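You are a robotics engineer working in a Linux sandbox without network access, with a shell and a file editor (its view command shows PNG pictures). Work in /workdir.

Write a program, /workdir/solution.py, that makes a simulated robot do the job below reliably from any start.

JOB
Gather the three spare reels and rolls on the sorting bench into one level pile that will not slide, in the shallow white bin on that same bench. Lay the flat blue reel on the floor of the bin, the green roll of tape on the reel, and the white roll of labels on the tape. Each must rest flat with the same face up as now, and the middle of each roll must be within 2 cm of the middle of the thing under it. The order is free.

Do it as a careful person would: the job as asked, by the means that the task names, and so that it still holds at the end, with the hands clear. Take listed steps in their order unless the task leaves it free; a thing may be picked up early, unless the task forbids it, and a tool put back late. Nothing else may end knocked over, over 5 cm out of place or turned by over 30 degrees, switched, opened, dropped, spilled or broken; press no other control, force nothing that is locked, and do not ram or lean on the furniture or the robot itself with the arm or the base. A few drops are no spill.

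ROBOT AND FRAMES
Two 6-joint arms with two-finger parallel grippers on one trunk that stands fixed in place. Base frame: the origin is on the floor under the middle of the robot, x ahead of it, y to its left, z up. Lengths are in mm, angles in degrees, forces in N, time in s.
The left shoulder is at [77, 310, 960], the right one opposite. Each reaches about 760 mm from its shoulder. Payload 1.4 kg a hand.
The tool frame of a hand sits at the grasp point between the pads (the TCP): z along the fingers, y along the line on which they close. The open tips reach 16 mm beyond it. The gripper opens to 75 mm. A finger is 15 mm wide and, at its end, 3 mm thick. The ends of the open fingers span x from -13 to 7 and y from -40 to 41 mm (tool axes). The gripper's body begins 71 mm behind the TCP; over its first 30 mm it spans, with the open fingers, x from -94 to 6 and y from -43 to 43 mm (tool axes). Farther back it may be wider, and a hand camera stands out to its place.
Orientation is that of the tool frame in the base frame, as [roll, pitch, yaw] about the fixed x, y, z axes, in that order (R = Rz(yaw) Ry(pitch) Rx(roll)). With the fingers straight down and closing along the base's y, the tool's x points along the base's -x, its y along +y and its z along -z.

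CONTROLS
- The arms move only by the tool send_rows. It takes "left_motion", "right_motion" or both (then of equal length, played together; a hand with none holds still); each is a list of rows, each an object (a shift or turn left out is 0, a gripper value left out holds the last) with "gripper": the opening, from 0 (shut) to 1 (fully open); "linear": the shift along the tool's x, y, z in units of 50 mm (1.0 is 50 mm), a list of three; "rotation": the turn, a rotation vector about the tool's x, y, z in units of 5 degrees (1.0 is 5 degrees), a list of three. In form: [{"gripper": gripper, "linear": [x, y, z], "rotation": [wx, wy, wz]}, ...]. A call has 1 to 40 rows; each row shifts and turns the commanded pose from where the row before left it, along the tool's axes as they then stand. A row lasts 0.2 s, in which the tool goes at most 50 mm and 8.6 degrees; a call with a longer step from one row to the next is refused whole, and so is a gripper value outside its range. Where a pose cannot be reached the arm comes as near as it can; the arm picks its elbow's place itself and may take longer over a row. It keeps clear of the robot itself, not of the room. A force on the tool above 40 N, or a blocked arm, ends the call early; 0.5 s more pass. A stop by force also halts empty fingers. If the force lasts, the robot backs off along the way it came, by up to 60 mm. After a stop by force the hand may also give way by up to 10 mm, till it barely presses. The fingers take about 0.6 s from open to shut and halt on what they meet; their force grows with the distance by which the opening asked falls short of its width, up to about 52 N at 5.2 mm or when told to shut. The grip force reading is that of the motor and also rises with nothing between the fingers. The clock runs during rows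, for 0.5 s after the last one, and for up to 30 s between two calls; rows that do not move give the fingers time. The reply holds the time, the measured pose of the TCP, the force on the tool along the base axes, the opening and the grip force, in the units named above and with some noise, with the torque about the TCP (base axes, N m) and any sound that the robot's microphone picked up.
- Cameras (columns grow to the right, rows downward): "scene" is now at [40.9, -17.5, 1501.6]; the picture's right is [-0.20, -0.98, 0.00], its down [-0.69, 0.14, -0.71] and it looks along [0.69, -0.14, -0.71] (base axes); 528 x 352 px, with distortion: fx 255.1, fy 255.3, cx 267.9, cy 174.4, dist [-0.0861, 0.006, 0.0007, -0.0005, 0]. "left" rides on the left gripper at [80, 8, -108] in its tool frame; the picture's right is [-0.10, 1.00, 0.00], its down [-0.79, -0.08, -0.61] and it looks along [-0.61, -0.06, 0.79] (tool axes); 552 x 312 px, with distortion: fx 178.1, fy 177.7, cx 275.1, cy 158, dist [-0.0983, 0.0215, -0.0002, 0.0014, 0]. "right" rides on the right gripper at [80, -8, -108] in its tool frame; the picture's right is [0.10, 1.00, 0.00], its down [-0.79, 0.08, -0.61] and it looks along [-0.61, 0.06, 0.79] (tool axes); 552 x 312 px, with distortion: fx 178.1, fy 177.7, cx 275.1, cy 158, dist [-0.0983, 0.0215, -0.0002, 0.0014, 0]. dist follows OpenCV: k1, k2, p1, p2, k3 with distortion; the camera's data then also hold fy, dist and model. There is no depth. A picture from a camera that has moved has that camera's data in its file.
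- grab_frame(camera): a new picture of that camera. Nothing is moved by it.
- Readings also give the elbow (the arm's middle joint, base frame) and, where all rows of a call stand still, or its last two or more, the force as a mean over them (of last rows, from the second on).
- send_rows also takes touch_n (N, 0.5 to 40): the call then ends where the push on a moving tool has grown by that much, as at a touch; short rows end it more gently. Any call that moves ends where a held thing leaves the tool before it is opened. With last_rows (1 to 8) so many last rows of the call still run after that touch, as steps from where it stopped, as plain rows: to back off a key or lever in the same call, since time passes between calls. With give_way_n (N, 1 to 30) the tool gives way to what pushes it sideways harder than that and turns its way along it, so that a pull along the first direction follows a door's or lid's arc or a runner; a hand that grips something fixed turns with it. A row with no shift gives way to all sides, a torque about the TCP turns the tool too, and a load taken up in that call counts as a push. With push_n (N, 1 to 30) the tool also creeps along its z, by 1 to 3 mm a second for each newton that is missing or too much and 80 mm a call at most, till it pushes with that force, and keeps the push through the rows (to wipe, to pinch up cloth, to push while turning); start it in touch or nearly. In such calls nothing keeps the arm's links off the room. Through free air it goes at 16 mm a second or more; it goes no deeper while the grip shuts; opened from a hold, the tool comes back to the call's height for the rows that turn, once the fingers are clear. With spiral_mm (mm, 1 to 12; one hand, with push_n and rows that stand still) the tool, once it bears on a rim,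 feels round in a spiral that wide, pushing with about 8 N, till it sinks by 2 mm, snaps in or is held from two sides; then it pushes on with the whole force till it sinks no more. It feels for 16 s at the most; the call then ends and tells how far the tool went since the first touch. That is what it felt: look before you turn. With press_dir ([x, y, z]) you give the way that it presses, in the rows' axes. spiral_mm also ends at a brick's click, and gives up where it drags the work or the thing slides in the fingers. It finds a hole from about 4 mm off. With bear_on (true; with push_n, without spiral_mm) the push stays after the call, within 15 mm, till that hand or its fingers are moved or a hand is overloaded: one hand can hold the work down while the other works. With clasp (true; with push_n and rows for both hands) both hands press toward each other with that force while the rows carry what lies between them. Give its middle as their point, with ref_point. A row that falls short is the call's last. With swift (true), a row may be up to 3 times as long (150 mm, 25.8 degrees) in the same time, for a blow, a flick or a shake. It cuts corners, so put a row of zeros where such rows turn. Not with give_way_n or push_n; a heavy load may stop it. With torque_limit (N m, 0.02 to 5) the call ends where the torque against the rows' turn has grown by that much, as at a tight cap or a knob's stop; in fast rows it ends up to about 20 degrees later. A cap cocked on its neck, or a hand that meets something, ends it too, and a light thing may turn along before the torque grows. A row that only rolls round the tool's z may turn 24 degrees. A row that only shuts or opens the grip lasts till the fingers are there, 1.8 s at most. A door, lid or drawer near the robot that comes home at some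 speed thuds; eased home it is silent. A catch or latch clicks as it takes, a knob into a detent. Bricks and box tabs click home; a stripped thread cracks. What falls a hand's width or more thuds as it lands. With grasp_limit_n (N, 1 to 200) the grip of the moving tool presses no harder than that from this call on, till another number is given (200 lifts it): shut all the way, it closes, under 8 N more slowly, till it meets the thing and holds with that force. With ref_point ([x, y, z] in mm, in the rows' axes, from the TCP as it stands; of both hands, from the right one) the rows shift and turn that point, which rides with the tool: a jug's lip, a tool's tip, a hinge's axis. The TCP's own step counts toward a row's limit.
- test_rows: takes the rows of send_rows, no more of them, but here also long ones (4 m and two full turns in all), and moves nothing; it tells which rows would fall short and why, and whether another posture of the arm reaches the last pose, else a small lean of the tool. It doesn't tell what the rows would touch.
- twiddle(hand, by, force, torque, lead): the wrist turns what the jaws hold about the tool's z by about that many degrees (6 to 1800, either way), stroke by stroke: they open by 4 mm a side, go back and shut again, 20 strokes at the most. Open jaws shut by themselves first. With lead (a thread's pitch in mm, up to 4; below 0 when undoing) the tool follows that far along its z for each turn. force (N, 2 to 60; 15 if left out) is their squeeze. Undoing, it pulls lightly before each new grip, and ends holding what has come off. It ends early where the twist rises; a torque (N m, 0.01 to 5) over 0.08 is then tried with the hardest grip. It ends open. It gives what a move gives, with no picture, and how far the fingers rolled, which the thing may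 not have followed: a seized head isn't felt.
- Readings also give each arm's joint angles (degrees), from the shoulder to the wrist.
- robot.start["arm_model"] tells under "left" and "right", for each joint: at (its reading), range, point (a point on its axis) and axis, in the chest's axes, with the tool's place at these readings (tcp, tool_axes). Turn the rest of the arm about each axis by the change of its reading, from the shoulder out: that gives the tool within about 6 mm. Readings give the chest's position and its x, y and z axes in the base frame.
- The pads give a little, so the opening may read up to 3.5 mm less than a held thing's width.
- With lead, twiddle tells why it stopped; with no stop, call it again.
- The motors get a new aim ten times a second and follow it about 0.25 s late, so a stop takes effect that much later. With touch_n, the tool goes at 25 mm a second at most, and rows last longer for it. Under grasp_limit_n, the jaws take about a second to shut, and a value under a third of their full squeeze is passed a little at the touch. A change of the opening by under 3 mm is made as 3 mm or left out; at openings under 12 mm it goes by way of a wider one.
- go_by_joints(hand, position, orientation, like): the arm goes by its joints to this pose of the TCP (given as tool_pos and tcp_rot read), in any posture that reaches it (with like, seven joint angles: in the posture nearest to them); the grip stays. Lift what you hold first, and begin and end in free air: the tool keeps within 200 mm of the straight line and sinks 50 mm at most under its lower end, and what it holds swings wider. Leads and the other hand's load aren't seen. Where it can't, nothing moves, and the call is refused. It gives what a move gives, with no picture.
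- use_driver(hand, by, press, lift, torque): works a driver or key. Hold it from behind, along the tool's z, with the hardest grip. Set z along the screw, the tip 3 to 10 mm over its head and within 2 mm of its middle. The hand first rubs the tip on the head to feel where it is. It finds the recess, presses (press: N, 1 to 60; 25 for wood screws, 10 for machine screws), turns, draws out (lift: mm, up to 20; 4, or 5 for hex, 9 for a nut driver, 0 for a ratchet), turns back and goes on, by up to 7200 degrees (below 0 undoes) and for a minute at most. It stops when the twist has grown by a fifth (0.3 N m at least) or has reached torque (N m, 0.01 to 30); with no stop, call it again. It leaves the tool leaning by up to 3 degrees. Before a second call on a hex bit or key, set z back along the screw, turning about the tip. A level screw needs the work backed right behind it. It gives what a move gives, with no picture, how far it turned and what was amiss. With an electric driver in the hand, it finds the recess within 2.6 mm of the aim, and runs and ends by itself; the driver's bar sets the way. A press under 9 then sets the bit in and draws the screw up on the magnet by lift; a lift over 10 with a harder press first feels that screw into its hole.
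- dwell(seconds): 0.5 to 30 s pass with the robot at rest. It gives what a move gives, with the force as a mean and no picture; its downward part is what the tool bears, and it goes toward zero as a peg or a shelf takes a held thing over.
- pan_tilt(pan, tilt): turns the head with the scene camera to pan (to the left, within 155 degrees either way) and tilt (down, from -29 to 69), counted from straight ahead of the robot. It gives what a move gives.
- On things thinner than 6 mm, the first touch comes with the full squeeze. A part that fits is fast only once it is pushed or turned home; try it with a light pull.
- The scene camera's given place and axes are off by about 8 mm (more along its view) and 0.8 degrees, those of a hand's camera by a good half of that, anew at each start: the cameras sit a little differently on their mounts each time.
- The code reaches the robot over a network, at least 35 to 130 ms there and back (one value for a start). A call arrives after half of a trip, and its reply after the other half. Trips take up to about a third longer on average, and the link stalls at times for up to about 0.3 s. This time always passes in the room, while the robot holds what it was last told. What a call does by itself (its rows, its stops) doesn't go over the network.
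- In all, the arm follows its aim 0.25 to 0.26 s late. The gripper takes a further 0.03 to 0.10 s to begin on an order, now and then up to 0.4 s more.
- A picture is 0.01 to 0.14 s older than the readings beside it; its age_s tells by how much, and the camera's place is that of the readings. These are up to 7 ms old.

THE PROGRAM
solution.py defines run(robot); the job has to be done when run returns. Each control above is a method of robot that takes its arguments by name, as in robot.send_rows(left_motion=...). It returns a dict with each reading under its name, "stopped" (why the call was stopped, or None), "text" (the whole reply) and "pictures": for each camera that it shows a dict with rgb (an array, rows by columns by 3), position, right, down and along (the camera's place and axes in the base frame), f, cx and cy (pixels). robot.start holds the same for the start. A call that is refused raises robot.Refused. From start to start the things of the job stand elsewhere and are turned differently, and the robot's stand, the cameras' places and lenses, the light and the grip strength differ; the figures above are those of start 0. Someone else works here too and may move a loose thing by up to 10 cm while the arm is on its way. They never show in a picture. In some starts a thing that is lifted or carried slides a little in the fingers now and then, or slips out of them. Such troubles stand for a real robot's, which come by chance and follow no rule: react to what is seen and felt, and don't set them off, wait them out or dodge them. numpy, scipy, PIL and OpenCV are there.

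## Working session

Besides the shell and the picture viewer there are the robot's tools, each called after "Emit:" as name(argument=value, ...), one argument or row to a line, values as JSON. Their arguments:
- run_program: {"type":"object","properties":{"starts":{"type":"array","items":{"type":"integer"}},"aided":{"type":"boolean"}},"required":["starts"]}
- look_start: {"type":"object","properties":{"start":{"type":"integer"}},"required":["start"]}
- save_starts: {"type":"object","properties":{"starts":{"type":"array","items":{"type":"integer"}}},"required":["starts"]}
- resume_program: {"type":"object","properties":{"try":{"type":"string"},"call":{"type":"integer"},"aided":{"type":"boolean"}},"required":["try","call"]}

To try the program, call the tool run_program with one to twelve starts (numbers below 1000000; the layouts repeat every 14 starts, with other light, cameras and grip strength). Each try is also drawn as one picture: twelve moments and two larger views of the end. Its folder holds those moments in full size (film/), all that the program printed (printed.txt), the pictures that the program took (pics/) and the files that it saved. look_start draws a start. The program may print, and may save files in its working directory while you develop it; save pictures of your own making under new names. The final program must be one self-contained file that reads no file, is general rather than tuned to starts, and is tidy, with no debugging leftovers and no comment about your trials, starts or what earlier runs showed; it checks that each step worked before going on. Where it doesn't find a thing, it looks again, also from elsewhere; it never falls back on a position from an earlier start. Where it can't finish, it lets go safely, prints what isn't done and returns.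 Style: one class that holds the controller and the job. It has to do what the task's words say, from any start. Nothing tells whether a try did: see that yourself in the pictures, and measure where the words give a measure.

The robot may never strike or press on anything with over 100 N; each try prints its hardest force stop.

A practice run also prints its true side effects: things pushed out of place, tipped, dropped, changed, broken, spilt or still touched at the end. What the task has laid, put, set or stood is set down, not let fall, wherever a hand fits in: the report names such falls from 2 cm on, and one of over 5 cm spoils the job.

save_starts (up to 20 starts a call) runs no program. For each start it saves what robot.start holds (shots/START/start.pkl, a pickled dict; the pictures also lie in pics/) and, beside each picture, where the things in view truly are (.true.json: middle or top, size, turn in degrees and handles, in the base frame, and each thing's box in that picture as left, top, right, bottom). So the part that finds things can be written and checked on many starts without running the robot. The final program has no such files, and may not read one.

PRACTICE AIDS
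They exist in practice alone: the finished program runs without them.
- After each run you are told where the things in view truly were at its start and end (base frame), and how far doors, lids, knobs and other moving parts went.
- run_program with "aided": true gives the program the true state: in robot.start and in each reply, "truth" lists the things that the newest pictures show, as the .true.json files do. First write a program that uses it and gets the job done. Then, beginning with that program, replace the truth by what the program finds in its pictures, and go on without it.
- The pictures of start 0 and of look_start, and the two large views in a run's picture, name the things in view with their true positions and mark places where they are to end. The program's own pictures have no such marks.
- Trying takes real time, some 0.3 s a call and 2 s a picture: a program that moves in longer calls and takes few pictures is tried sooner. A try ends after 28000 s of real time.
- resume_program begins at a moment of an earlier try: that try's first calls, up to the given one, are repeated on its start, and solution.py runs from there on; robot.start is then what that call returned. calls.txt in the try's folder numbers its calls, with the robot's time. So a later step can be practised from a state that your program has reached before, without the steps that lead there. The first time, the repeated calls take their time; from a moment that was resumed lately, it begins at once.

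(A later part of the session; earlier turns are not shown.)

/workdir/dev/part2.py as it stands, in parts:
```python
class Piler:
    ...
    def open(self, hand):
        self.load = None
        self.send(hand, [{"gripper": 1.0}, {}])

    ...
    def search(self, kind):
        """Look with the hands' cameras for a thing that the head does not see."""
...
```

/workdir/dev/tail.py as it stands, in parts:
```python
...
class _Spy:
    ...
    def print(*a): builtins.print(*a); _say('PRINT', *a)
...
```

Emit:
run_program(
  starts=[1022,1023,1024,1026,1028,1029,1030,1031,1033,1034,1035,1037],
)

```text
start 1022: the program ran to its end; ended at 453 s after 309 calls; force stops 0; side effects: spare labels tipped; spare labels was dropped, not set down; picture: runs/023_start1022/film.png
truly, at the start (base frame, mm): terminal reel middle [592.0, 223.0, 831.0], turned -177.0 degrees; parts bin middle [630.0, -104.0, 845.0], turned 89.0 degrees; insulating tape middle [411.0, -25.0, 829.0], turned 152.0 degrees; label roll middle [601.0, -285.0, 842.0], turned -18.0 degrees; pinion motor middle [538.0, 446.0, 841.0], turned 158.0 degrees; pinion motor middle [542.0, 493.0, 841.0], turned 64.0 degrees; pinion motor middle [542.0, 402.0, 841.0], turned 57.0 degrees; pinion motor middle [543.0, 354.0, 841.0], turned 27.0 degrees; pinion motor middle [538.0, 309.0, 841.0], turned 166.0 degrees; pinion motor middle [588.0, 446.0, 841.0], turned 46.0 degrees; pinion motor middle [589.0, 490.0, 841.0], turned -58.0 degrees; pinion motor middle [586.0, 401.0, 841.0], turned 131.0 degrees; pinion motor middle [587.0, 355.0, 841.0], turned 96.0 degrees; pinion motor middle [589.0, 308.0, 841.0], turned 27.0 degrees; parts tray middle [610.0, 400.0, 828.0], turned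 -90.0 degrees; pinion motor middle [633.0, 448.0, 841.0], turned 117.0 degrees
truly, at the end (base frame, mm): terminal reel middle [630.0, -106.0, 835.0], turned 78.0 degrees; parts bin middle [631.0, -104.0, 845.0], turned 89.0 degrees; insulating tape middle [633.0, -103.0, 855.0], turned 132.0 degrees; label roll middle [552.0, -227.0, 850.0], turned -12.0 degrees
Trouble: the green tape slipped out of the fingers.
Trouble: the right arm was stopped: stopped in row 5 (right hand): the held thing left the tool; the commanded pose is now the measured one.
Trouble: the white label roll slipped out of the fingers.
Trouble: the white label roll slipped out of the fingers.
Trouble: the white label roll is not where it was.
Trouble: the white label roll slipped out of the fingers.
Trouble: the white label roll is not to be seen.
Trouble: the white label roll is not to be seen.
Trouble: the white label roll is not to be seen.
Trouble: the white label roll is not to be seen.
Trouble: the white label roll is not to be seen.
Trouble: the white label roll is not to be seen.
Not piled in the white bin: white label roll.
time 452.8 pics 103 calls 309

start 1023: the program ran to its end; ended at 227 s after 168 calls; force stops 0; side effects: none; picture: runs/023_start1023/film.png
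truly, at the start (base frame, mm): terminal reel middle [739.0, 194.0, 831.0], turned 111.0 degrees; parts bin middle [510.0, -44.0, 845.0], turned 14.0 degrees; insulating tape middle [480.0, 179.0, 829.0], turned 87.0 degrees; label roll middle [637.0, -314.0, 842.0], turned -129.0 degrees; pinion motor middle [492.0, 493.0, 841.0], turned 64.0 degrees; pinion motor middle [488.0, 446.0, 841.0], turned 158.0 degrees; pinion motor middle [492.0, 402.0, 841.0], turned 57.0 degrees; pinion motor middle [493.0, 354.0, 841.0], turned 27.0 degrees; pinion motor middle [539.0, 490.0, 841.0], turned -58.0 degrees; pinion motor middle [538.0, 446.0, 841.0], turned 46.0 degrees; pinion motor middle [488.0, 309.0, 841.0], turned 166.0 degrees; pinion motor middle [536.0, 401.0, 841.0], turned 131.0 degrees; pinion motor middle [537.0, 355.0, 841.0], turned 96.0 degrees; parts tray middle [560.0, 400.0, 828.0], turned -90.0 degrees; pinion motor middle [582.0, 491.0, 841.0], turned -145.0 degrees; pinion motor middle [583.0, 448.0, 841.0], turned 117.0 degrees
truly, at the end (base frame, mm): terminal reel middle [507.0, -46.0, 835.0], turned 35.0 degrees; parts bin middle [510.0, -44.0, 845.0], turned 14.0 degrees; insulating tape middle [509.0, -47.0, 855.0], turned 65.0 degrees; label roll middle [512.0, -47.0, 887.0], turned -100.0 degrees; pinion motor middle [492.0, 493.0, 841.0], turned 64.0 degrees; pinion motor middle [488.0, 446.0, 841.0], turned 158.0 degrees; pinion motor middle [492.0, 402.0, 841.0], turned 57.0 degrees
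Trouble: the blue reel is not where it was.
Trouble: the blue reel slipped out of the fingers.
The pile is in the white bin.
time 226.5 pics 43 calls 168

start 1024: the program ran to its end; ended at 157 s after 129 calls; force stops 0; side effects: none; picture: runs/023_start1024/film.png
truly, at the start (base frame, mm): terminal reel middle [591.0, 182.0, 831.0], turned 53.0 degrees; parts bin middle [542.0, -112.0, 845.0], turned 174.0 degrees; insulating tape middle [366.0, 207.0, 829.0], turned -92.0 degrees; label roll middle [632.0, -273.0, 842.0], turned -91.0 degrees; pinion motor middle [488.0, 309.0, 841.0], turned 166.0 degrees; pinion motor middle [493.0, 354.0, 841.0], turned 27.0 degrees; pinion motor middle [539.0, 308.0, 841.0], turned 27.0 degrees; pinion motor middle [492.0, 402.0, 841.0], turned 57.0 degrees; pinion motor middle [537.0, 355.0, 841.0], turned 96.0 degrees; pinion motor middle [488.0, 446.0, 841.0], turned 158.0 degrees; pinion motor middle [536.0, 401.0, 841.0], turned 131.0 degrees; pinion motor middle [583.0, 353.0, 841.0], turned -122.0 degrees; parts tray middle [560.0, 400.0, 828.0], turned -90.0 degrees; pinion motor middle [538.0, 446.0, 841.0], turned 46.0 degrees; pinion motor middle [628.0, 306.0, 841.0], turned -103.0 degrees; pinion motor middle [584.0, 401.0, 841.0], turned 80.0 degrees
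truly, at the end (base frame, mm): terminal reel middle [542.0, -117.0, 835.0], turned 38.0 degrees; parts bin middle [542.0, -112.0, 845.0], turned 173.0 degrees; insulating tape middle [544.0, -116.0, 855.0], turned -115.0 degrees; label roll middle [542.0, -116.0, 887.0], turned -72.0 degrees; pinion motor middle [492.0, 493.0, 841.0], turned 64.0 degrees; pinion motor middle [488.0, 446.0, 841.0], turned 158.0 degrees; pinion motor middle [492.0, 402.0, 841.0], turned 57.0 degrees; pinion motor middle [539.0, 490.0, 841.0], turned -58.0 degrees; pinion motor middle [493.0, 354.0, 841.0], turned 27.0 degrees; pinion motor middle [538.0, 446.0, 841.0], turned 46.0 degrees
The pile is in the white bin.
time 157.2 pics 30 calls 129

start 1026: the program ran to its end; ended at 144 s after 103 calls; force stops 0; side effects: none; picture: runs/023_start1026/film.png
truly, at the start (base frame, mm): terminal reel middle [566.0, 121.0, 831.0], turned -88.0 degrees; parts bin middle [465.0, -99.0, 845.0], turned 177.0 degrees; insulating tape middle [446.0, 260.0, 829.0], turned 75.0 degrees; label roll middle [467.0, -287.0, 842.0], turned -46.0 degrees; pinion motor middle [538.0, 359.0, 841.0], turned 166.0 degrees; pinion motor middle [543.0, 404.0, 841.0], turned 27.0 degrees; pinion motor middle [589.0, 358.0, 841.0], turned 27.0 degrees; pinion motor middle [542.0, 452.0, 841.0], turned 57.0 degrees; pinion motor middle [587.0, 405.0, 841.0], turned 96.0 degrees; pinion motor middle [632.0, 357.0, 841.0], turned -103.0 degrees; pinion motor middle [586.0, 451.0, 841.0], turned 131.0 degrees
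truly, at the end (base frame, mm): terminal reel middle [466.0, -93.0, 835.0], turned -153.0 degrees; parts bin middle [465.0, -99.0, 845.0], turned 177.0 degrees; insulating tape middle [467.0, -96.0, 855.0], turned 21.0 degrees; label roll middle [468.0, -94.0, 887.0], turned -6.0 degrees; pinion motor middle [542.0, 543.0, 841.0], turned 64.0 degrees; pinion motor middle [538.0, 496.0, 841.0], turned 158.0 degrees; pinion motor middle [542.0, 452.0, 841.0], turned 57.0 degrees
Trouble: the blue reel is not where it was.
The pile is in the white bin.
time 144.3 pics 26 calls 103

start 1028: the program ran to its end; ended at 188 s after 139 calls; force stops 0; side effects: none; picture: runs/023_start1028/film.png
truly, at the start (base frame, mm): terminal reel middle [554.0, 192.0, 831.0], turned -55.0 degrees; parts bin middle [512.0, -42.0, 845.0], turned 86.0 degrees; insulating tape middle [439.0, 234.0, 829.0], turned 50.0 degrees; label roll middle [501.0, -193.0, 842.0], turned -85.0 degrees; pinion motor middle [538.0, 459.0, 841.0], turned 166.0 degrees; pinion motor middle [543.0, 504.0, 841.0], turned 27.0 degrees; pinion motor middle [589.0, 458.0, 841.0], turned 27.0 degrees; pinion motor middle [587.0, 505.0, 841.0], turned 96.0 degrees; pinion motor middle [632.0, 457.0, 841.0], turned -103.0 degrees; pinion motor middle [542.0, 552.0, 841.0], turned 57.0 degrees
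truly, at the end (base frame, mm): terminal reel middle [507.0, -40.0, 835.0], turned -22.0 degrees; parts bin middle [512.0, -42.0, 845.0], turned 86.0 degrees; insulating tape middle [510.0, -42.0, 855.0], turned 23.0 degrees; label roll middle [511.0, -38.0, 887.0], turned -20.0 degrees; pinion motor middle [538.0, 596.0, 841.0], turned 158.0 degrees; pinion motor middle [542.0, 552.0, 841.0], turned 57.0 degrees; pinion motor middle [543.0, 504.0, 841.0], turned 27.0 degrees
Trouble: the blue reel is not where it was.
Trouble: the white label roll slipped out of the fingers.
The pile is in the white bin.
time 187.4 pics 34 calls 139

start 1029: the program ran to its end; ended at 172 s after 134 calls; force stops 0; side effects: none; picture: runs/023_start1029/film.png
truly, at the start (base frame, mm): terminal reel middle [637.0, 141.0, 831.0], turned -173.0 degrees; parts bin middle [522.0, -117.0, 845.0], turned 170.0 degrees; insulating tape middle [406.0, 42.0, 829.0], turned 91.0 degrees; label roll middle [450.0, -262.0, 842.0], turned 101.0 degrees; pinion motor middle [538.0, 359.0, 841.0], turned 166.0 degrees; pinion motor middle [543.0, 404.0, 841.0], turned 27.0 degrees; pinion motor middle [589.0, 358.0, 841.0], turned 27.0 degrees; pinion motor middle [587.0, 405.0, 841.0], turned 96.0 degrees; pinion motor middle [542.0, 452.0, 841.0], turned 57.0 degrees; pinion motor middle [632.0, 357.0, 841.0], turned -103.0 degrees
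truly, at the end (base frame, mm): terminal reel middle [518.0, -123.0, 835.0], turned -160.0 degrees; parts bin middle [522.0, -117.0, 845.0], turned 170.0 degrees; insulating tape middle [516.0, -120.0, 855.0], turned 98.0 degrees; label roll middle [508.0, -121.0, 887.0], turned 118.0 degrees; pinion motor middle [542.0, 543.0, 841.0], turned 64.0 degrees; pinion motor middle [538.0, 496.0, 841.0], turned 158.0 degrees; pinion motor middle [542.0, 452.0, 841.0], turned 57.0 degrees
Trouble: the blue reel is not where it was.
The pile is in the white bin.
time 171.6 pics 33 calls 134

start 1030: the program ran to its end; ended at 161 s after 112 calls; force stops 0; side effects: none; picture: runs/023_start1030/film.png
truly, at the start (base frame, mm): terminal reel middle [531.0, 89.0, 831.0], turned -37.0 degrees; parts bin middle [465.0, -74.0, 845.0], turned -159.0 degrees; insulating tape middle [366.0, 188.0, 829.0], turned -10.0 degrees; label roll middle [536.0, -320.0, 842.0], turned 144.0 degrees; pinion motor middle [438.0, 259.0, 841.0], turned 166.0 degrees; pinion motor middle [443.0, 304.0, 841.0], turned 27.0 degrees; pinion motor middle [489.0, 258.0, 841.0], turned 27.0 degrees; pinion motor middle [487.0, 305.0, 841.0], turned 96.0 degrees; pinion motor middle [442.0, 352.0, 841.0], turned 57.0 degrees; pinion motor middle [532.0, 257.0, 841.0], turned -103.0 degrees; pinion motor middle [486.0, 351.0, 841.0], turned 131.0 degrees; pinion motor middle [533.0, 303.0, 841.0], turned -122.0 degrees; pinion motor middle [438.0, 396.0, 841.0], turned 158.0 degrees; pinion motor middle [578.0, 256.0, 841.0], turned -103.0 degrees; parts tray middle [510.0, 350.0, 828.0], turned -90.0 degrees; pinion motor middle [534.0, 351.0, 841.0], turned 80.0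 degrees
truly, at the end (base frame, mm): terminal reel middle [468.0, -73.0, 835.0], turned -54.0 degrees; parts bin middle [465.0, -74.0, 845.0], turned -159.0 degrees; insulating tape middle [470.0, -74.0, 855.0], turned -48.0 degrees; label roll middle [467.0, -75.0, 887.0], turned -154.0 degrees; pinion motor middle [442.0, 443.0, 841.0], turned 64.0 degrees; pinion motor middle [438.0, 396.0, 841.0], turned 158.0 degrees; pinion motor middle [489.0, 440.0, 841.0], turned -58.0 degrees; sealed motor can carton middle [530.0, -650.0, 885.0], turned -92.0 degrees; pinion motor middle [442.0, 352.0, 841.0], turned 57.0 degrees; pinion motor middle [488.0, 396.0, 841.0], turned 46.0 degrees; pinion motor middle [443.0, 304.0, 841.0], turned 27.0 degrees
Trouble: the green tape is not where it was.
The pile is in the white bin.
time 160.7 pics 27 calls 112

start 1031: the program ran to its end; ended at 165 s after 142 calls; force stops 0; side effects: none; picture: runs/023_start1031/film.png
truly, at the start (base frame, mm): terminal reel middle [542.0, 120.0, 831.0], turned 22.0 degrees; parts bin middle [540.0, -163.0, 845.0], turned -84.0 degrees; insulating tape middle [500.0, 6.0, 829.0], turned -11.0 degrees; label roll middle [396.0, -167.0, 842.0], turned 93.0 degrees; pinion motor middle [538.0, 446.0, 841.0], turned 158.0 degrees; pinion motor middle [542.0, 402.0, 841.0], turned 57.0 degrees; pinion motor middle [542.0, 493.0, 841.0], turned 64.0 degrees; pinion motor middle [543.0, 354.0, 841.0], turned 27.0 degrees; pinion motor middle [538.0, 309.0, 841.0], turned 166.0 degrees; pinion motor middle [588.0, 446.0, 841.0], turned 46.0 degrees; pinion motor middle [586.0, 401.0, 841.0], turned 131.0 degrees; pinion motor middle [589.0, 490.0, 841.0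], turned -58.0 degrees; pinion motor middle [587.0, 355.0, 841.0], turned 96.0 degrees; pinion motor middle [589.0, 308.0, 841.0], turned 27.0 degrees; parts tray middle [610.0, 400.0, 828.0], turned -90.0 degrees; pinion motor middle [633.0, 448.0, 841.0], turned 117.0 degrees
truly, at the end (base frame, mm): terminal reel middle [538.0, -167.0, 835.0], turned -7.0 degrees; parts bin middle [540.0, -163.0, 845.0], turned -84.0 degrees; insulating tape middle [539.0, -169.0, 855.0], turned 0.0 degrees; label roll middle [536.0, -171.0, 887.0], turned 86.0 degrees; pinion motor middle [542.0, 493.0, 841.0], turned 64.0 degrees; pinion motor middle [538.0, 446.0, 841.0], turned 158.0 degrees
The pile is in the white bin.
time 165.2 pics 33 calls 142

start 1033: the program ran to its end; ended at 201 s after 138 calls; force stops 0; side effects: none; picture: runs/023_start1033/film.png
truly, at the start (base frame, mm): terminal reel middle [606.0, 63.0, 831.0], turned 139.0 degrees; parts bin middle [444.0, -121.0, 845.0], turned -18.0 degrees; insulating tape middle [382.0, 40.0, 829.0], turned -158.0 degrees; label roll middle [624.0, -333.0, 842.0], turned 59.0 degrees; pinion motor middle [488.0, 446.0, 841.0], turned 158.0 degrees; pinion motor middle [492.0, 402.0, 841.0], turned 57.0 degrees; pinion motor middle [492.0, 493.0, 841.0], turned 64.0 degrees; pinion motor middle [493.0, 354.0, 841.0], turned 27.0 degrees; pinion motor middle [488.0, 309.0, 841.0], turned 166.0 degrees; pinion motor middle [538.0, 446.0, 841.0], turned 46.0 degrees; pinion motor middle [536.0, 401.0, 841.0], turned 131.0 degrees; pinion motor middle [539.0, 490.0, 841.0], turned -58.0 degrees; pinion motor middle [537.0, 355.0, 841.0], turned 96.0 degrees; pinion motor middle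 [539.0, 308.0, 841.0], turned 27.0 degrees; parts tray middle [560.0, 400.0, 828.0], turned -90.0 degrees; pinion motor middle [583.0, 448.0, 841.0], turned 117.0 degrees
truly, at the end (base frame, mm): terminal reel middle [438.0, -116.0, 835.0], turned 72.0 degrees; parts bin middle [444.0, -121.0, 845.0], turned -18.0 degrees; insulating tape middle [435.0, -118.0, 855.0], turned 165.0 degrees; label roll middle [441.0, -115.0, 887.0], turned 105.0 degrees; pinion motor middle [492.0, 493.0, 841.0], turned 64.0 degrees; pinion motor middle [488.0, 446.0, 841.0], turned 158.0 degrees; pinion motor middle [492.0, 402.0, 841.0], turned 57.0 degrees; pinion motor middle [539.0, 490.0, 841.0], turned -58.0 degrees; pinion motor middle [493.0, 354.0, 841.0], turned 27.0 degrees; pinion motor middle [538.0, 446.0, 841.0], turned 46.0 degrees
Trouble: the white label roll is not where it was.
Trouble: the right arm was stopped: stopped in row 3 (right hand): the arm was blocked (hand on something outside); the commanded pose is now the measured one.
Trouble: the right arm was stopped: stopped in row 3 (right hand): the arm was blocked (hand on something outside); the commanded pose is now the measured one.
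The pile is in the white bin.
time 201.0 pics 35 calls 138

start 1034: the program ran to its end; ended at 167 s after 122 calls; force stops 0; side effects: none; picture: runs/023_start1034/film.png
truly, at the start (base frame, mm): terminal reel middle [637.0, 158.0, 831.0], turned 85.0 degrees; parts bin middle [486.0, -83.0, 845.0], turned -90.0 degrees; insulating tape middle [422.0, 179.0, 829.0], turned -129.0 degrees; label roll middle [396.0, -345.0, 842.0], turned 166.0 degrees; pinion motor middle [538.0, 309.0, 841.0], turned 166.0 degrees; pinion motor middle [543.0, 354.0, 841.0], turned 27.0 degrees; pinion motor middle [589.0, 308.0, 841.0], turned 27.0 degrees; pinion motor middle [542.0, 402.0, 841.0], turned 57.0 degrees; pinion motor middle [587.0, 355.0, 841.0], turned 96.0 degrees; pinion motor middle [538.0, 446.0, 841.0], turned 158.0 degrees; pinion motor middle [586.0, 401.0, 841.0], turned 131.0 degrees; pinion motor middle [633.0, 353.0, 841.0], turned -122.0 degrees; parts tray middle [610.0, 400.0, 828.0], turned -90.0 degrees; pinion motor middle [588.0, 446.0, 841.0], turned 46.0 degrees
truly, at the end (base frame, mm): terminal reel middle [482.0, -86.0, 835.0], turned 93.0 degrees; parts bin middle [486.0, -83.0, 845.0], turned -90.0 degrees; insulating tape middle [483.0, -88.0, 855.0], turned -154.0 degrees; label roll middle [479.0, -90.0, 887.0], turned -156.0 degrees
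Trouble: the blue reel slipped out of the fingers.
The pile is in the white bin.
time 166.8 pics 31 calls 122

start 1035: the program ran to its end; ended at 156 s after 130 calls; force stops 0; side effects: none; picture: runs/023_start1035/film.png
truly, at the start (base frame, mm): terminal reel middle [560.0, 200.0, 831.0], turned -111.0 degrees; parts bin middle [646.0, -60.0, 845.0], turned 91.0 degrees; insulating tape middle [513.0, -31.0, 829.0], turned -50.0 degrees; label roll middle [661.0, -332.0, 842.0], turned -71.0 degrees; pinion motor middle [538.0, 446.0, 841.0], turned 158.0 degrees; pinion motor middle [542.0, 493.0, 841.0], turned 64.0 degrees; pinion motor middle [542.0, 402.0, 841.0], turned 57.0 degrees; pinion motor middle [543.0, 354.0, 841.0], turned 27.0 degrees; pinion motor middle [538.0, 309.0, 841.0], turned 166.0 degrees; pinion motor middle [588.0, 446.0, 841.0], turned 46.0 degrees; pinion motor middle [589.0, 490.0, 841.0], turned -58.0 degrees; pinion motor middle [586.0, 401.0, 841.0], turned 131.0 degrees; pinion motor middle [587.0, 355.0, 841.0], turned 96.0 degrees; pinion motor middle [589.0, 308.0, 841.0], turned 27.0 degrees; parts tray middle [610.0, 400.0, 828.0], turned -90.0 degrees; pinion motor middle [633.0, 448.0, 841.0], turned 117.0 degrees
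truly, at the end (base frame, mm): terminal reel middle [643.0, -65.0, 835.0], turned -156.0 degrees; parts bin middle [646.0, -60.0, 845.0], turned 91.0 degrees; insulating tape middle [652.0, -64.0, 855.0], turned -58.0 degrees; label roll middle [657.0, -60.0, 887.0], turned -2.0 degrees
The pile is in the white bin.
time 155.9 pics 30 calls 130

start 1037: the program ran to its end; ended at 157 s after 118 calls; force stops 0; side effects: none; picture: runs/023_start1037/film.png
truly, at the start (base frame, mm): terminal reel middle [739.0, 194.0, 831.0], turned 111.0 degrees; parts bin middle [510.0, -44.0, 845.0], turned 14.0 degrees; insulating tape middle [480.0, 179.0, 829.0], turned 87.0 degrees; label roll middle [637.0, -314.0, 842.0], turned -129.0 degrees; pinion motor middle [488.0, 309.0, 841.0], turned 166.0 degrees; pinion motor middle [493.0, 354.0, 841.0], turned 27.0 degrees; pinion motor middle [539.0, 308.0, 841.0], turned 27.0 degrees; pinion motor middle [492.0, 402.0, 841.0], turned 57.0 degrees; pinion motor middle [537.0, 355.0, 841.0], turned 96.0 degrees; pinion motor middle [582.0, 307.0, 841.0], turned -103.0 degrees; pinion motor middle [488.0, 446.0, 841.0], turned 158.0 degrees; pinion motor middle [536.0, 401.0, 841.0], turned 131.0 degrees; pinion motor middle [583.0, 353.0, 841.0], turned -122.0 degrees; parts tray middle [560.0, 400.0, 828.0], turned -90.0 degrees; pinion motor middle [538.0, 446.0, 841.0], turned 46.0 degrees; pinion motor middle [628.0, 306.0, 841.0], turned -103.0 degrees
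truly, at the end (base frame, mm): terminal reel middle [507.0, -44.0, 835.0], turned 38.0 degrees; parts bin middle [510.0, -44.0, 845.0], turned 14.0 degrees; insulating tape middle [515.0, -53.0, 855.0], turned 67.0 degrees; label roll middle [515.0, -52.0, 887.0], turned -27.0 degrees; pinion motor middle [492.0, 493.0, 841.0], turned 64.0 degrees; pinion motor middle [488.0, 446.0, 841.0], turned 158.0 degrees; pinion motor middle [492.0, 402.0, 841.0], turned 57.0 degrees
Trouble: the white label roll slipped out of the fingers.
The pile is in the white bin.
time 156.5 pics 30 calls 118
```

```bash
cd /workdir; f=runs/023_start1022/trace.txt; n=$(grep -n "^carry tape" $f | head -1 | cut -d: -f1); awk -v n=$n 'NR>=n' $f | grep -E "^carry|^survey|PRINT|rows ->.*gap [0-6]|PIC|measure_load|set_down|travel|rise" | sed 's/reel\[[^]]*\] t[0-9]* //; s/ bin\[.*//' | cut -c1-200 | awk '/not to be seen/{exit} {print}' | head -190
```

```text
carry tape {cost=7.1 hand=right tilt=40 take=37.5 short=0 put=18.3 top=[ 617.9 -115.   864. ] last=True} [414.6 -27.7 832.4]
    travel right [402.2 -37.3 879.6] R(h38 t40.0 r0.0)
      rise right 944.3
    #76 PIC 18 right
      #78 PIC 19 right
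      #80 PIC 20 right
      #83 PIC 21 right
    #84 t105.1 r 2 rows -> [413.4 -30.8 836. ] F [-0.5  0.2  0.9] gap 60.8 23.7 
  travel right [ 629.4 -112.1  931.4] R(h18 t39.9 r0.1)
    rise right 884.0
      #85 t107.3 r 4 rows -> [410.8 -33.2 875.8] F [0.7 0.4 0. ] gap 27.0 0.0 stopped in row 4 (right hand): the held thing left the tool; the commanded pose is now the measured one 0.0]
PRINT Trouble: the green tape slipped out of the fingers.
    rise right 1010.0
survey
  #91 PIC 22 scene
    travel right [348.4 -65.9 939.6] R(h39 t40.0 r0.0)
      rise right 1040.0
    #93 PIC 23 right
carry tape {cost=7.1 hand=right tilt=40 take=38.9 short=0 put=18.0 top=[ 618.6 -116.8  864. ] last=True} [385.2 -37.4 831.7]
    travel right [373.  -47.2 879. ] R(h39 t40.0 r0.0)
      rise right 948.3
    #95 PIC 24 right
      #97 PIC 25 right
      #99 PIC 26 right
      #102 PIC 27 right
    #103 t133.2 r 2 rows -> [382.  -40.8 833.5] F [-2.9 -1.8  0.9] gap 60.8 23.8 
  travel right [ 628.5 -115.8  928.4] R(h18 t40.2 r-0.2)
    rise right 873.5
      #104 t134.4 r 3 rows -> [381.5 -42.4 866.3] F [ 1.1  0.1 -2.6] gap 60.8 23.9 
      #105 t135.4 r 2 rows -> [382.1 -40.7 872.3] F [-0.1  0.5 -2.5] gap 60.8 24.4 
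    #106 t138.8 r 14 rows -> [ 619.4 -117.3  941.2] F [-7.9 -2.5 -2. ] gap 60.8 24.5 
  #107 PIC 28 right
  measure_load view
  set_down [ 635.4 -106.8  854.8] 18.0
    #108 t140.1 r 2 rows -> [ 613.6 -117.4  940.7] F [-1.1 -1.1  0.4] gap 60.8 24.4 
        #109 t141.9 r 6 rows -> [ 624.6 -108.   876.5] F [-1.4 -1.3  0.5] gap 60.8 24.2 
      #110 t142.8 r 2 rows -> [ 625.  -108.   872.4] F [0.4 0.2 1.2] gap 60.8 23.8 
      #111 t143.8 r 2 rows -> [ 625.4 -107.8  867.5] F [2.4 0.9 1.1] gap 60.8 24.2 
      #112 t144.8 r 2 rows -> [ 624.4 -108.2  861.3] F [-6.5 -2.1  0.8] gap 60.8 23.6 
      #113 t145.8 r 2 rows -> [ 627.  -107.2  859.4] F [-1.3 -0.6  0.8] gap 60.8 24.3 
      #114 t146.8 r 2 rows -> [ 629.7 -106.1  858.8] F [-0.4  0.   2.5] gap 60.8 23.8 
    rise right 891.8
      travel right [ 590.  -121.5  962.1] R(h18 t40.0 r0.0)
        rise right 897.8
      #120 PIC 29 right
    travel right [ 550.8 -287.4  958.5] R(h1 t40.0 r0.0)
      rise right 970.7
    #122 PIC 30 right
carry labels {cost=9.0 hand=right tilt=45 take=1.7 short=0 put=18.8 top=[ 619.4 -114.6  909. ] last=True} [ 604.8 -283.4  856.7]
    travel right [ 588.3 -283.9  897. ] R(h2 t45.0 r0.0)
      rise right 957.3
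    #124 PIC 31 right
      #126 PIC 32 right
      #128 PIC 33 right
      #131 PIC 34 right
    #132 t163.3 r 2 rows -> [ 600.6 -285.1  852. ] F [-2.7  0.3  0.5] gap 58.8 25.0 
  travel right [ 632.8 -104.5  971.9] R(h19 t45.5 r0.2)
    rise right 916.0
      #133 t164.7 r 5 rows -> [ 600.1 -285.2  904.4] F [ 0.2  1.4 -2.5] gap 49.7 0.1 stopped in row 5 (right hand): the held thing left the tool; the commanded pose is now the measured one 0.0]
PRINT Trouble: the right arm was stopped: stopped in row 5 (right hand): the held thing left the tool; the commanded pose is now the measured one.
  travel right [ 600.6 -285.9  877. ] R(h2 t45.5 r0.2)
    rise right 904.4
    #134 t166.1 r 4 rows -> [ 602.6 -285.3  883.8] F [-1.9  0.6  1.8] gap 14.6 0.1 
PRINT Trouble: the white label roll slipped out of the fingers.
    rise right 1010.0
survey
  #140 PIC 35 scene
    travel right [ 542.1 -284.3  962. ] R(h2 t45.0 r0.0)
      rise right 1041.3
    #142 PIC 36 right
carry labels {cost=9.0 hand=right tilt=45 take=1.7 short=0 put=18.7 top=[ 619.4 -114.6  909. ] last=True} [ 596.8 -283.7  854.7]
    travel right [ 580.3 -284.2  895. ] R(h2 t45.0 r0.0)
      rise right 969.4
    #144 PIC 37 right
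      #146 PIC 38 right
      #148 PIC 39 right
      #152 PIC 40 right
    #153 t191.2 r 2 rows -> [ 590.9 -286.4  850.2] F [0.4 0.1 0.3] gap 58.5 25.7 
  travel right [ 635.3 -105.1  968.3] R(h19 t44.9 r0.2)
    rise right 906.2
      #154 t193.2 r 4 rows -> [ 587.8 -287.   892.3] F [-0.7  0.7  1.7] gap 33.8 0.0 stopped in row 4 (right hand): the held thing left the tool; the commanded pose is now the measured one 0.0]
PRINT Trouble: the white label roll slipped out of the fingers.
    rise right 1010.0
survey
  #160 PIC 41 scene
    travel right [ 535.6 -286.4  960. ] R(h2 t45.0 r0.0)
      rise right 1042.6
    #162 PIC 42 right
carry labels {cost=9.0 hand=right tilt=45 take=1.6 short=0 put=18.7 top=[ 619.5 -114.6  909. ] last=True} [ 590.2 -284.8  854.3]
    travel right [ 573.7 -285.3  894.6] R(h2 t45.0 r0.0)
      rise right 968.4
    #164 PIC 43 right
PRINT Trouble: the white label roll is not where it was.
    rise right 1010.0
survey
  #169 PIC 44 scene
    travel right [ 482.1 -250.5  959.6] R(h7 t45.0 r0.0)
      rise right 1043.0
    #171 PIC 45 right
carry labels {cost=9.0 hand=right tilt=45 take=6.8 short=0 put=18.8 top=[ 619.6 -114.6  909. ] last=True} [ 533.3 -243.8  855. ]
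    travel right [ 517.  -245.7  895.3] R(h7 t45.0 r0.0)
      rise right 963.1
    #173 PIC 46 right
      #175 PIC 47 right
      #177 PIC 48 right
      #181 PIC 49 right
    #182 t233.6 r 2 rows -> [ 527.4 -248.   849.5] F [-1.8 -1.  -0.3] gap 58.8 24.9 
  travel right [ 633.3 -105.   968.5] R(h19 t44.7 r0.3)
    rise right 921.5
      #183 t235.2 r 5 rows -> [ 523.3 -249.2  911.1] F [-3.7 -0.9 -4.7] gap 58.8 25.2 
      #184 t236.2 r 2 rows -> [ 526.2 -247.6  921. ] F [ 0.3 -0.7 -5.7] gap 58.8 25.8 
    #185 t238.7 r 10 rows -> [ 576.9 -197.   958.8] F [-2.  -0.3 -0.6] gap 14.0 0.1 stopped in row 4 (right hand): the held thing left the tool; the commanded pose is now the measured one 0.0]
PRINT Trouble: the white label roll slipped out of the fingers.
    rise right 1010.0
survey
  #191 PIC 50 scene
  #193 PIC 51 scene
  #195 PIC 52 scene
  travel left [ 490.  300. 1010.] R(h-0 t15.0 r0.0)
    rise left 1043.5
  #197 PIC 53 left
  travel left [ 449.7  118.3 1010. ] R(h-25 t15.0 r0.0)
    rise left 1013.2
  #199 PIC 54 left
  travel left [ 336.4  -29.4 1010. ] R(h-50 t15.0 r0.0)
    rise left 1008.2
  #201 PIC 55 left
    rise left 1010.0
  travel right [ 490. -300. 1010.] R(h-0 t15.0 r0.0)
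    rise right 1041.0
  #204 PIC 56 right
  travel right [ 449.7 -118.3 1010. ] R(h25 t15.0 r0.0)
    rise right 1010.9
  #206 PIC 57 right
  travel right [ 336.4   29.4 1010. ] R(h50 t15.0 r0.0)
    rise right 1009.2
  #208 PIC 58 right
```

View /workdir/runs/023_start1022/film.png

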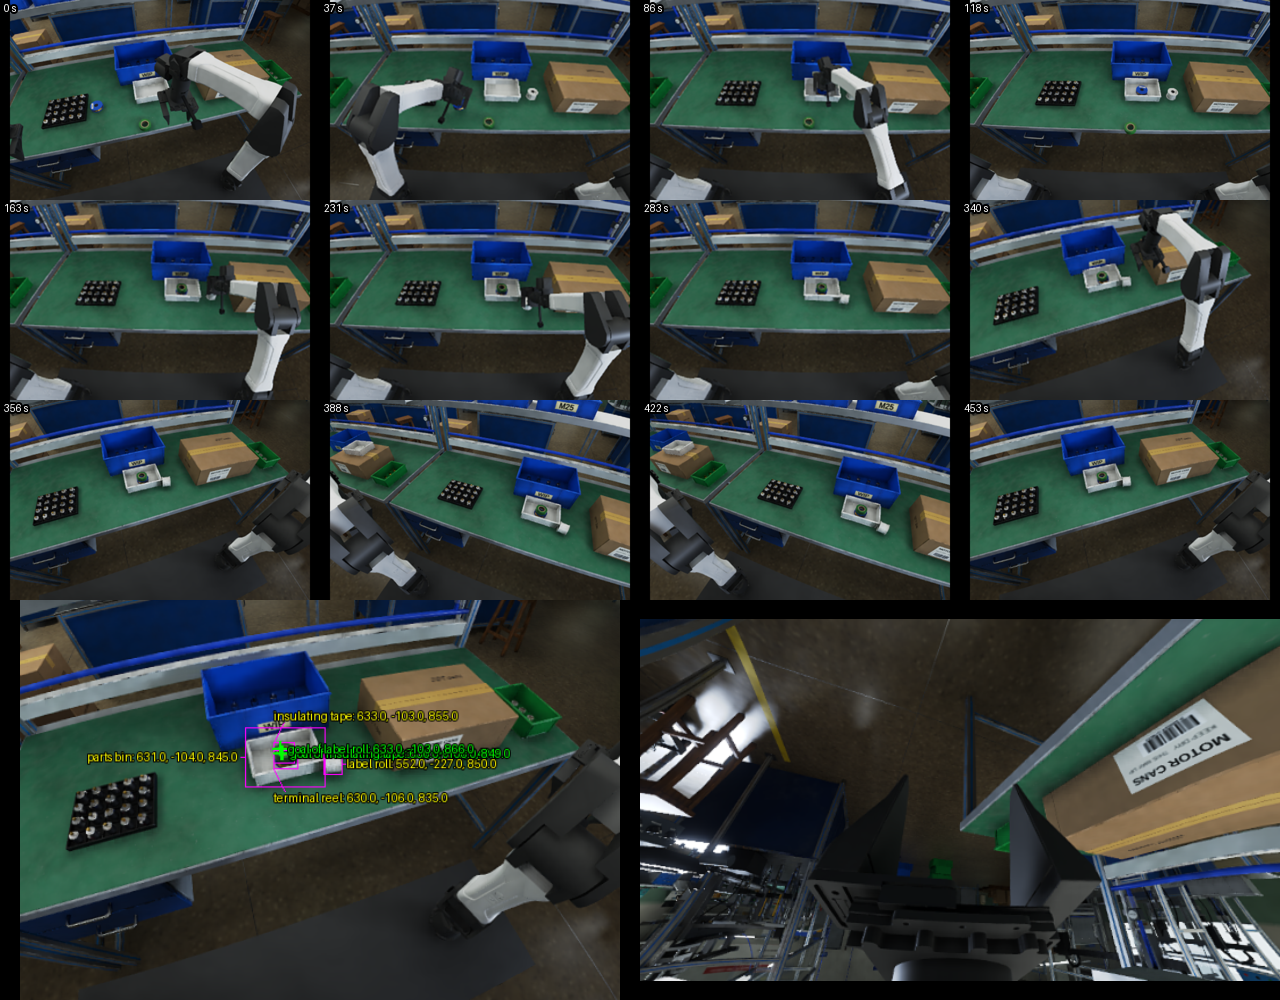

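```bash
cd /workdir; cat dev/slips.py; cat > dev/t35.py <<'E'
import glob,re,collections,sys
rows=[]
for f in sorted(glob.glob('runs/*/trace.txt')):
    run=f.split('/')[1]; T=open(f).read().split('\n'); cur=None; seq=[]
    for l in T:
        m=re.match(r'carry (\w+) \{.*?hand=(\w+) tilt=(\d+)',l)
        if m: cur=dict(run=run,kind=m[1],hand=m[2][0],tilt=int(m[3]),t0=None,slip=False); continue
        if cur is None: continue
        m=re.search(r'#\d+ t([\d.]+) [lr] (\d+) rows -> \[(.*?)\] F \[(.*?)\] gap ([\d.]+) ([\d.]+)(.*)',l)
        if m:
            t,P,gap,force=float(m[1]),[float(x) for x in m[3].split()],float(m[5]),float(m[6])
            if cur['t0'] is None:
                if gap<72 and force>10: cur.update(t0=t,P0=P,gap=gap,force=force); rows.append(cur)
            elif 'left the tool' in m[7] or gap<40:
                cur.update(slip=True,dt=t-cur['t0'],dz=P[2]-cur['P0'][2],dxy=((P[0]-cur['P0'][0])**2+(P[1]-cur['P0'][1])**2)**.5); cur=None
            elif gap>73: cur['dt']=t-cur['t0']; cur=None
print(len(rows),'lifts',sum(r['slip'] for r in rows),'slips')
for key in ('kind','hand','tilt'):
    c=collections.defaultdict(lambda:[0,0])
    for r in rows: c[r[key]][0]+=r['slip']; c[r[key]][1]+=1
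    print(key,dict(sorted(c.items())))
c=collections.defaultdict(lambda:[0,0])
for r in rows: k=int(r['force']//3*3); c[k][0]+=r['slip']; c[k][1]+=1
print('force',dict(sorted(c.items())))
by=collections.defaultdict(str)
for r in rows: by[r['run']]+=r['kind'][0].upper() if r['slip'] else r['kind'][0]
print(' '.join(f"{k.replace('_start',':')}={v}" for k,v in by.items()))
for r in rows:
    if r['slip']: print(r['run'],r['kind'],r['tilt'],r['gap'],r['force'],'dt %.1f dz %.0f dxy %.0f'%(r['dt'],r['dz'],r['dxy']))
E
python3 dev/t35.py
```

```text
import re,glob
for f in sorted(glob.glob('/workdir/runs/*/trace.txt')):
    L=open(f).read().split('\n')
    for i,l in enumerate(L):
        if l.startswith('PRINT') and 'slipped' in l:
            j=i
            while j>0 and not L[j].startswith(('carry','draw')): j-=1
            rows=[x.strip() for x in L[j:i] if re.match(r'\s*#\d+ t',x)]
            k=max([n for n,x in enumerate(rows) if float(re.search(r'gap (\S+)',x).group(1))>74]+[0])
            kind=L[j].split()[1]
            P0=[x for x in L[j:i] if ' PIC ' in x]; P1=[x for x in L[i:] if ' PIC ' in x]
            g=lambda P:(re.search(kind+r'\[.*?\] t\d+',P) or [''])[0]
            print(f.split('/')[-2],kind,g(P0[-1]) if P0 else '','->',g(P1[0]) if P1 else '')
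            for x in rows[k+1:]: print('     ',re.sub(r' F \[.*?\]','',x)[:90])
228 lifts 20 slips
kind {'labels': [8, 67], 'reel': [9, 95], 'tape': [3, 66]}
hand {'l': [6, 95], 'r': [14, 133]}
tilt {15: [3, 38], 20: [1, 28], 25: [1, 20], 30: [3, 58], 35: [4, 34], 40: [4, 25], 45: [4, 15], 50: [0, 2], 55: [0, 8]}
force {18: [2, 36], 21: [7, 92], 24: [11, 97], 27: [0, 3]}
008:2=rrtl 008:6=rtl 008:9=rrtttl 009:11=rtl 009:12=Rrtl 009:13=rRRr 009:8=rtl 010:1=rrtl 010:13=rrtl 010:15=rrRr 010:27=rrtl 012:14=rrtl 012:15=rrtl 012:16=rrtl 012:17=rtl 012:18=rtl 012:29=rrtLl 012:41=rrtll 012:43=rtl 013:19=rtl 013:20=rtl 013:21=rrtl 013:22=rtl 013:23=Rrttl 013:24=rTtl 013:25=rtl 013:26=rtl 014:0=rrt 014:2=rrttlLl 014:5=rt 014:6=rt 015:0=rRrtll 015:5=rtLl 015:6=rtll 016:28=Rrrtl 016:30=rrTtl 016:31=rtl 016:32=rtl 016:33=rtl 016:34=rtl 016:35=rtl 016:36=rtl 016:37=rtl 016:38=rtl 016:39=rtl 016:40=rtl 019:1009=rtl 021:1009=rtl 022:1009=rtl 023:1022=rrTtLLL 023:1023=rRrtl 023:1024=rrtl 023:1026=rtl 023:1028=rtLl 023:1029=rrtl 023:1030=rtl 023:1031=rrtl 023:1033=rtl 023:1034=Rrtl 023:1035=rrtl 023:1037=rtLl
009_start12 reel 30 68.8 25.2 dt 5.6 dz 77 dxy 165
009_start13 reel 40 69.1 24.7 dt 4.6 dz 77 dxy 10
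009_start13 reel 40 68.9 24.5 dt 2.1 dz 46 dxy 1
010_start15 reel 20 68.4 20.6 dt 3.0 dz 58 dxy 11
012_start29 labels 30 58.2 21.5 dt 5.4 dz 74 dxy 101
013_start23 reel 15 68.8 20.6 dt 4.0 dz 26 dxy 85
013_start24 tape 15 59.5 21.1 dt 1.7 dz 75 dxy 1
014_start2 labels 35 58.1 24.8 dt 2.5 dz 65 dxy 22
015_start0 reel 40 67.9 25.3 dt 2.1 dz 55 dxy 3
015_start5 labels 15 58.9 22.3 dt 2.0 dz 52 dxy 1
016_start28 reel 25 68.9 25.5 dt 1.7 dz 33 dxy 15
016_start30 tape 30 61.2 23.4 dt 2.0 dz 37 dxy 16
023_start1022 tape 40 60.8 23.7 dt 2.2 dz 40 dxy 4
023_start1022 labels 45 58.8 25.0 dt 1.4 dz 52 dxy 1
023_start1022 labels 45 58.5 25.7 dt 2.0 dz 42 dxy 3
023_start1022 labels 45 58.8 24.9 dt 5.1 dz 109 dxy 71
023_start1023 reel 35 68.8 21.3 dt 1.7 dz 54 dxy 2
023_start1028 labels 35 59.3 22.3 dt 2.5 dz 59 dxy 65
023_start1034 reel 35 68.6 24.7 dt 2.2 dz 79 dxy 15
023_start1037 labels 45 58.8 26.4 dt 2.4 dz 101 dxy 20
```

```bash
cd /workdir; f=runs/023_start1033/trace.txt; n=$(grep -n "blocked" $f | head -1 | cut -d: -f1); sed -n "$((n-62)),$((n+45))p" $f | cut -c1-190
```

```text
    => {cost=8.7 hand=right tilt=35 take=-48.7 short=0 put=26.9 top=[ 428.7 -117.8  909. ] last=True}
  => ({cost=8.7 hand=right tilt=35 take=-48.7 short=0 put=26.9 top=[ 428.7 -117.8  909. ] last=True}, [ 625.4 -336.5  859.7])
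carry labels {cost=8.7 hand=right tilt=35 take=-48.7 short=0 put=26.9 top=[ 428.7 -117.8  909. ] last=True} [ 625.4 -336.5  859.7]
  pick labels {cost=8.7 hand=right tilt=35 take=-48.7 short=0 put=26.9 top=[ 428.7 -117.8  909. ] last=True} [ 625.4 -336.5  859.7]
    travel right [ 615.6 -325.3  900.8] R(h-49 t35.0 r0.0)
      rise right 971.7
      #67 t91.9 r 4 rows -> [ 610.9 -326.   902.5] F [-3.6 -0.2  1.8] gap 75.0 0.1 
    #68 PIC 18 right
    sight right view labels [ 625.4 -336.5  859.7] 25.0
      near labels q0.21 [ 649.5 -328.1  864.8] n [-1.5 -5.7]
      !! RuntimeError('the white label roll is not where it was')
    !! RuntimeError('the white label roll is not where it was')
  !! RuntimeError('the white label roll is not where it was')
PRINT Trouble: the white label roll is not where it was.
recover
  park left
  park right
    rise right 1010.0
      #69 t94.2 r 8 rows -> [ 557.8 -326.8  995.6] F [ 1.5  0.8 -2.2] gap 75.0 0.0 
      #70 t95.2 r 2 rows -> [ 555.6 -324.8 1010.4] F [ 0.1 -0.6 -1.7] gap 75.0 0.1 
    #71 t100.0 r 21 rows -> [ 151.4 -554.8 1043.1] F [ 1.2 -1.6  1.7] gap 75.0 0.1 
survey
  #73 PIC 19 scene
  fit bin q0.93 [ 436.2 -121.1  880.3] moved [-9.8  4.9 10.3] n [-0.3  0.1]
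  fit tape q0.82 [ 434.9 -121.   864.1] moved [-0.  0.  0.] n [ 0.  -0.1]
  fit labels q1.00 [ 695.4 -349.5  865.4] moved [-0.2  0.1  0.2] n [ 0. -0.]
approach labels
  plan labels
    => {cost=12.2 hand=right tilt=55 take=-19.2 short=9 top=[ 617.5 -304.5  865. ]}
  park left
  look_from_above right labels [ 693.2 -346.   859.7] -19.2 55
    travel right [ 631.9 -324.7  973.6] R(h-19 t55.0 r0.0)
      rise right 1043.0
      #74 t108.3 r 21 rows -> [ 629.8 -319.5  985.8] F [ 0.9 -0.7  1.5] gap 75.0 0.1 
    #75 PIC 20 right
    fit 75.0 q0.83 [ 2.4 -1.   2.9] moved [-1.6  1.   6.9] n [-0.  0.]
    sight right view labels [ 693.2 -346.   859.7] 45.0
      near labels q0.98 [ 691.3 -339.3  858. ] n [ 1.1 -1. ]
      => [ 693.9 -341.6  859.6]
    => (view, [ 693.9 -341.6  859.6])
  plan labels
    => {cost=12.7 hand=right tilt=55 take=-18.8 short=9 top=[ 617.5 -304.5  865. ]}
  => ({cost=12.7 hand=right tilt=55 take=-18.8 short=9 top=[ 617.5 -304.5  865. ]}, [ 693.9 -341.6  859.6])
draw labels {cost=12.7 hand=right tilt=55 take=-18.8 short=9 top=[ 617.5 -304.5  865. ]} [ 693.9 -341.6  859.6]
  pick labels {cost=12.7 hand=right tilt=55 take=-18.8 short=9 top=[ 617.5 -304.5  865. ]} [ 693.9 -341.6  859.6]
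    travel right [ 676.  -335.5  898.5] R(h-19 t55.0 r0.0)
      rise right 986.5
      #76 t111.9 r 6 rows -> [ 674.7 -336.5  897.2] F [0.2 1.  1.8] gap 75.0 0.1 
    #77 PIC 21 right
    sight right view labels [ 693.9 -341.6  859.6] 25.0
      near labels q0.84 [ 695.4 -343.7  860.2] n [-0.1  0.1]
      => [ 695.3 -343.6  860.1]
    settle right [ 677.5 -337.6  879. ] R(h-19 t55.0 r0.0) (6, 2.5, 8)
      #78 t113.2 r 3 rows -> [ 680.  -338.4  882.1] F [-1.9  0.7  1.7] gap 75.0 0.0 
    track right labels [ 695.3 -343.6  860.1]
      #79 PIC 22 right
      fit labels q0.79 [ 695.6 -342.3  860.7] moved [0.3 1.3 0.6] n [ 0.5 -0.1]
      => [ 695.8 -342.3  860.9]
    settle right [ 678.  -336.3  854.8] R(h-19 t55.0 r0.0) (5, 1.0, 3)
      #80 t114.5 r 3 rows -> [ 688.4 -337.8  878.6] F [-3.  -0.1  5.2] gap 74.8 0.1 
      #81 t115.7 r 3 rows -> [ 689.4 -335.3  877.1] F [-8.9  0.3  7.6] gap 74.8 0.0 
      #82 t116.9 r 3 rows -> [ 689.5 -335.6  876.3] F [-5.  -1.2 10.1] gap 74.8 0.0 
      #83 t118.5 r 3 rows -> [ 694.7 -335.5  882.4] F [0.7 0.3 0.3] gap 75.0 0.2 stopped in row 3 (right hand): the arm was blocked (hand on something outside); the commanded pose is now the
head pan, tilt: [0.1, 51.9]
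stops so far: 1
stopped in row 3 (right hand): the arm was blocked (hand on something outside); the commanded pose is now the measured one
      !! RuntimeError('the right arm was stopped: stopped in row 3 (right hand): the arm was blocked (hand on something outside); the commanded pose is now the measured one')
    !! RuntimeError('the right arm was stopped: stopped in row 3 (right hand): the arm was blocked (hand on something outside); the commanded pose is now the measured one')
  !! RuntimeError('the right arm was stopped: stopped in row 3 (right hand): the arm was blocked (hand on something outside); the commanded pose is now the measured one')
PRINT Trouble: the right arm was stopped: stopped in row 3 (right hand): the arm was blocked (hand on something outside); the commanded pose is now the measured one.
recover
  park left
  park right
    rise right 1010.0
      #84 t120.7 r 8 rows -> [ 695.1 -335.6  993.1] F [ 0.  -0.3 -1. ] gap 75.0 0.0 
      #85 t121.7 r 2 rows -> [ 694.7 -335.5 1010.6] F [7.6 0.6 1.6] gap 75.0 0.1 
    #86 t126.7 r 22 rows -> [ 152.7 -556.9 1043.6] F [ 2.6 -2.8  2.8] gap 75.0 0.1 
survey
  #88 PIC 23 scene
  fit bin q0.93 [ 436.2 -121.1  880.4] moved [-9.8  4.9 10.4] n [-0.3  0.1]
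  fit tape q0.82 [ 434.9 -121.   864.1] moved [-0. -0.  0.] n [ 0.  -0.1]
  fit labels q1.00 [ 695.5 -349.5  865.4] moved [-0.2  0.1  0.2] n [ 0. -0.]
approach labels
  plan labels
    => {cost=33.1 hand=right tilt=55 take=-18.8 short=0 put=27.5 top=[ 427.7 -117.6  909. ] last=True}
  park left
  look_from_above right labels [ 693.9 -341.6  859.6] -18.8 55
    travel right [ 632.5 -320.7  973.5] R(h-19 t55.0 r0.0)
      rise right 1043.5
      #89 t134.3 r 21 rows -> [ 631.6 -313.9  985.2] F [ 2.5 -0.3  2. ] gap 75.0 0.1 
    #90 PIC 24 right
    fit 75.0 q0.84 [ 2.5 -1.1  2.1] moved [-1.5  0.9  6.1] n [-0. -0.]
    sight right view labels [ 693.9 -341.6  859.6] 45.0
      near labels q0.94 [ 694.9 -342.3  859.9] n [-0.5  0.1]
      => [ 693.8 -342.1  859.3]
    => (view, [ 693.8 -342.1  859.3])
  plan labels
    => {cost=9.3 hand=right tilt=55 take=-18.8 short=6 top=[ 617.5 -304.5  865. ]}
  => ({cost=9.3 hand=right tilt=55 take=-18.8 short=6 top=[ 617.5 -304.5  865. ]}, [ 693.8 -342.1  859.3])
draw labels {cost=9.3 hand=right tilt=55 take=-18.8 short=6 top=[ 617.5 -304.5  865. ]} [ 693.8 -342.1  859.3]
  pick labels {cost=9.3 hand=right tilt=55 take=-18.8 short=6 top=[ 617.5 -304.5  865. ]} [ 693.8 -342.1  859.3]
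    travel right [ 677.  -336.3  898.2] R(h-19 t55.0 r0.0)
      rise right 985.2
      #91 t137.7 r 5 rows -> [ 676.4 -335.7  895.4] F [-3.   0.   2.6] gap 75.0 0.1 
    #92 PIC 25 right
    sight right view labels [ 693.8 -342.1  859.3] 25.0
      near labels q0.80 [ 696.7 -344.   859.6] n [ 0.5 -0.2]
      => [ 697.  -344.1  859.8]
```

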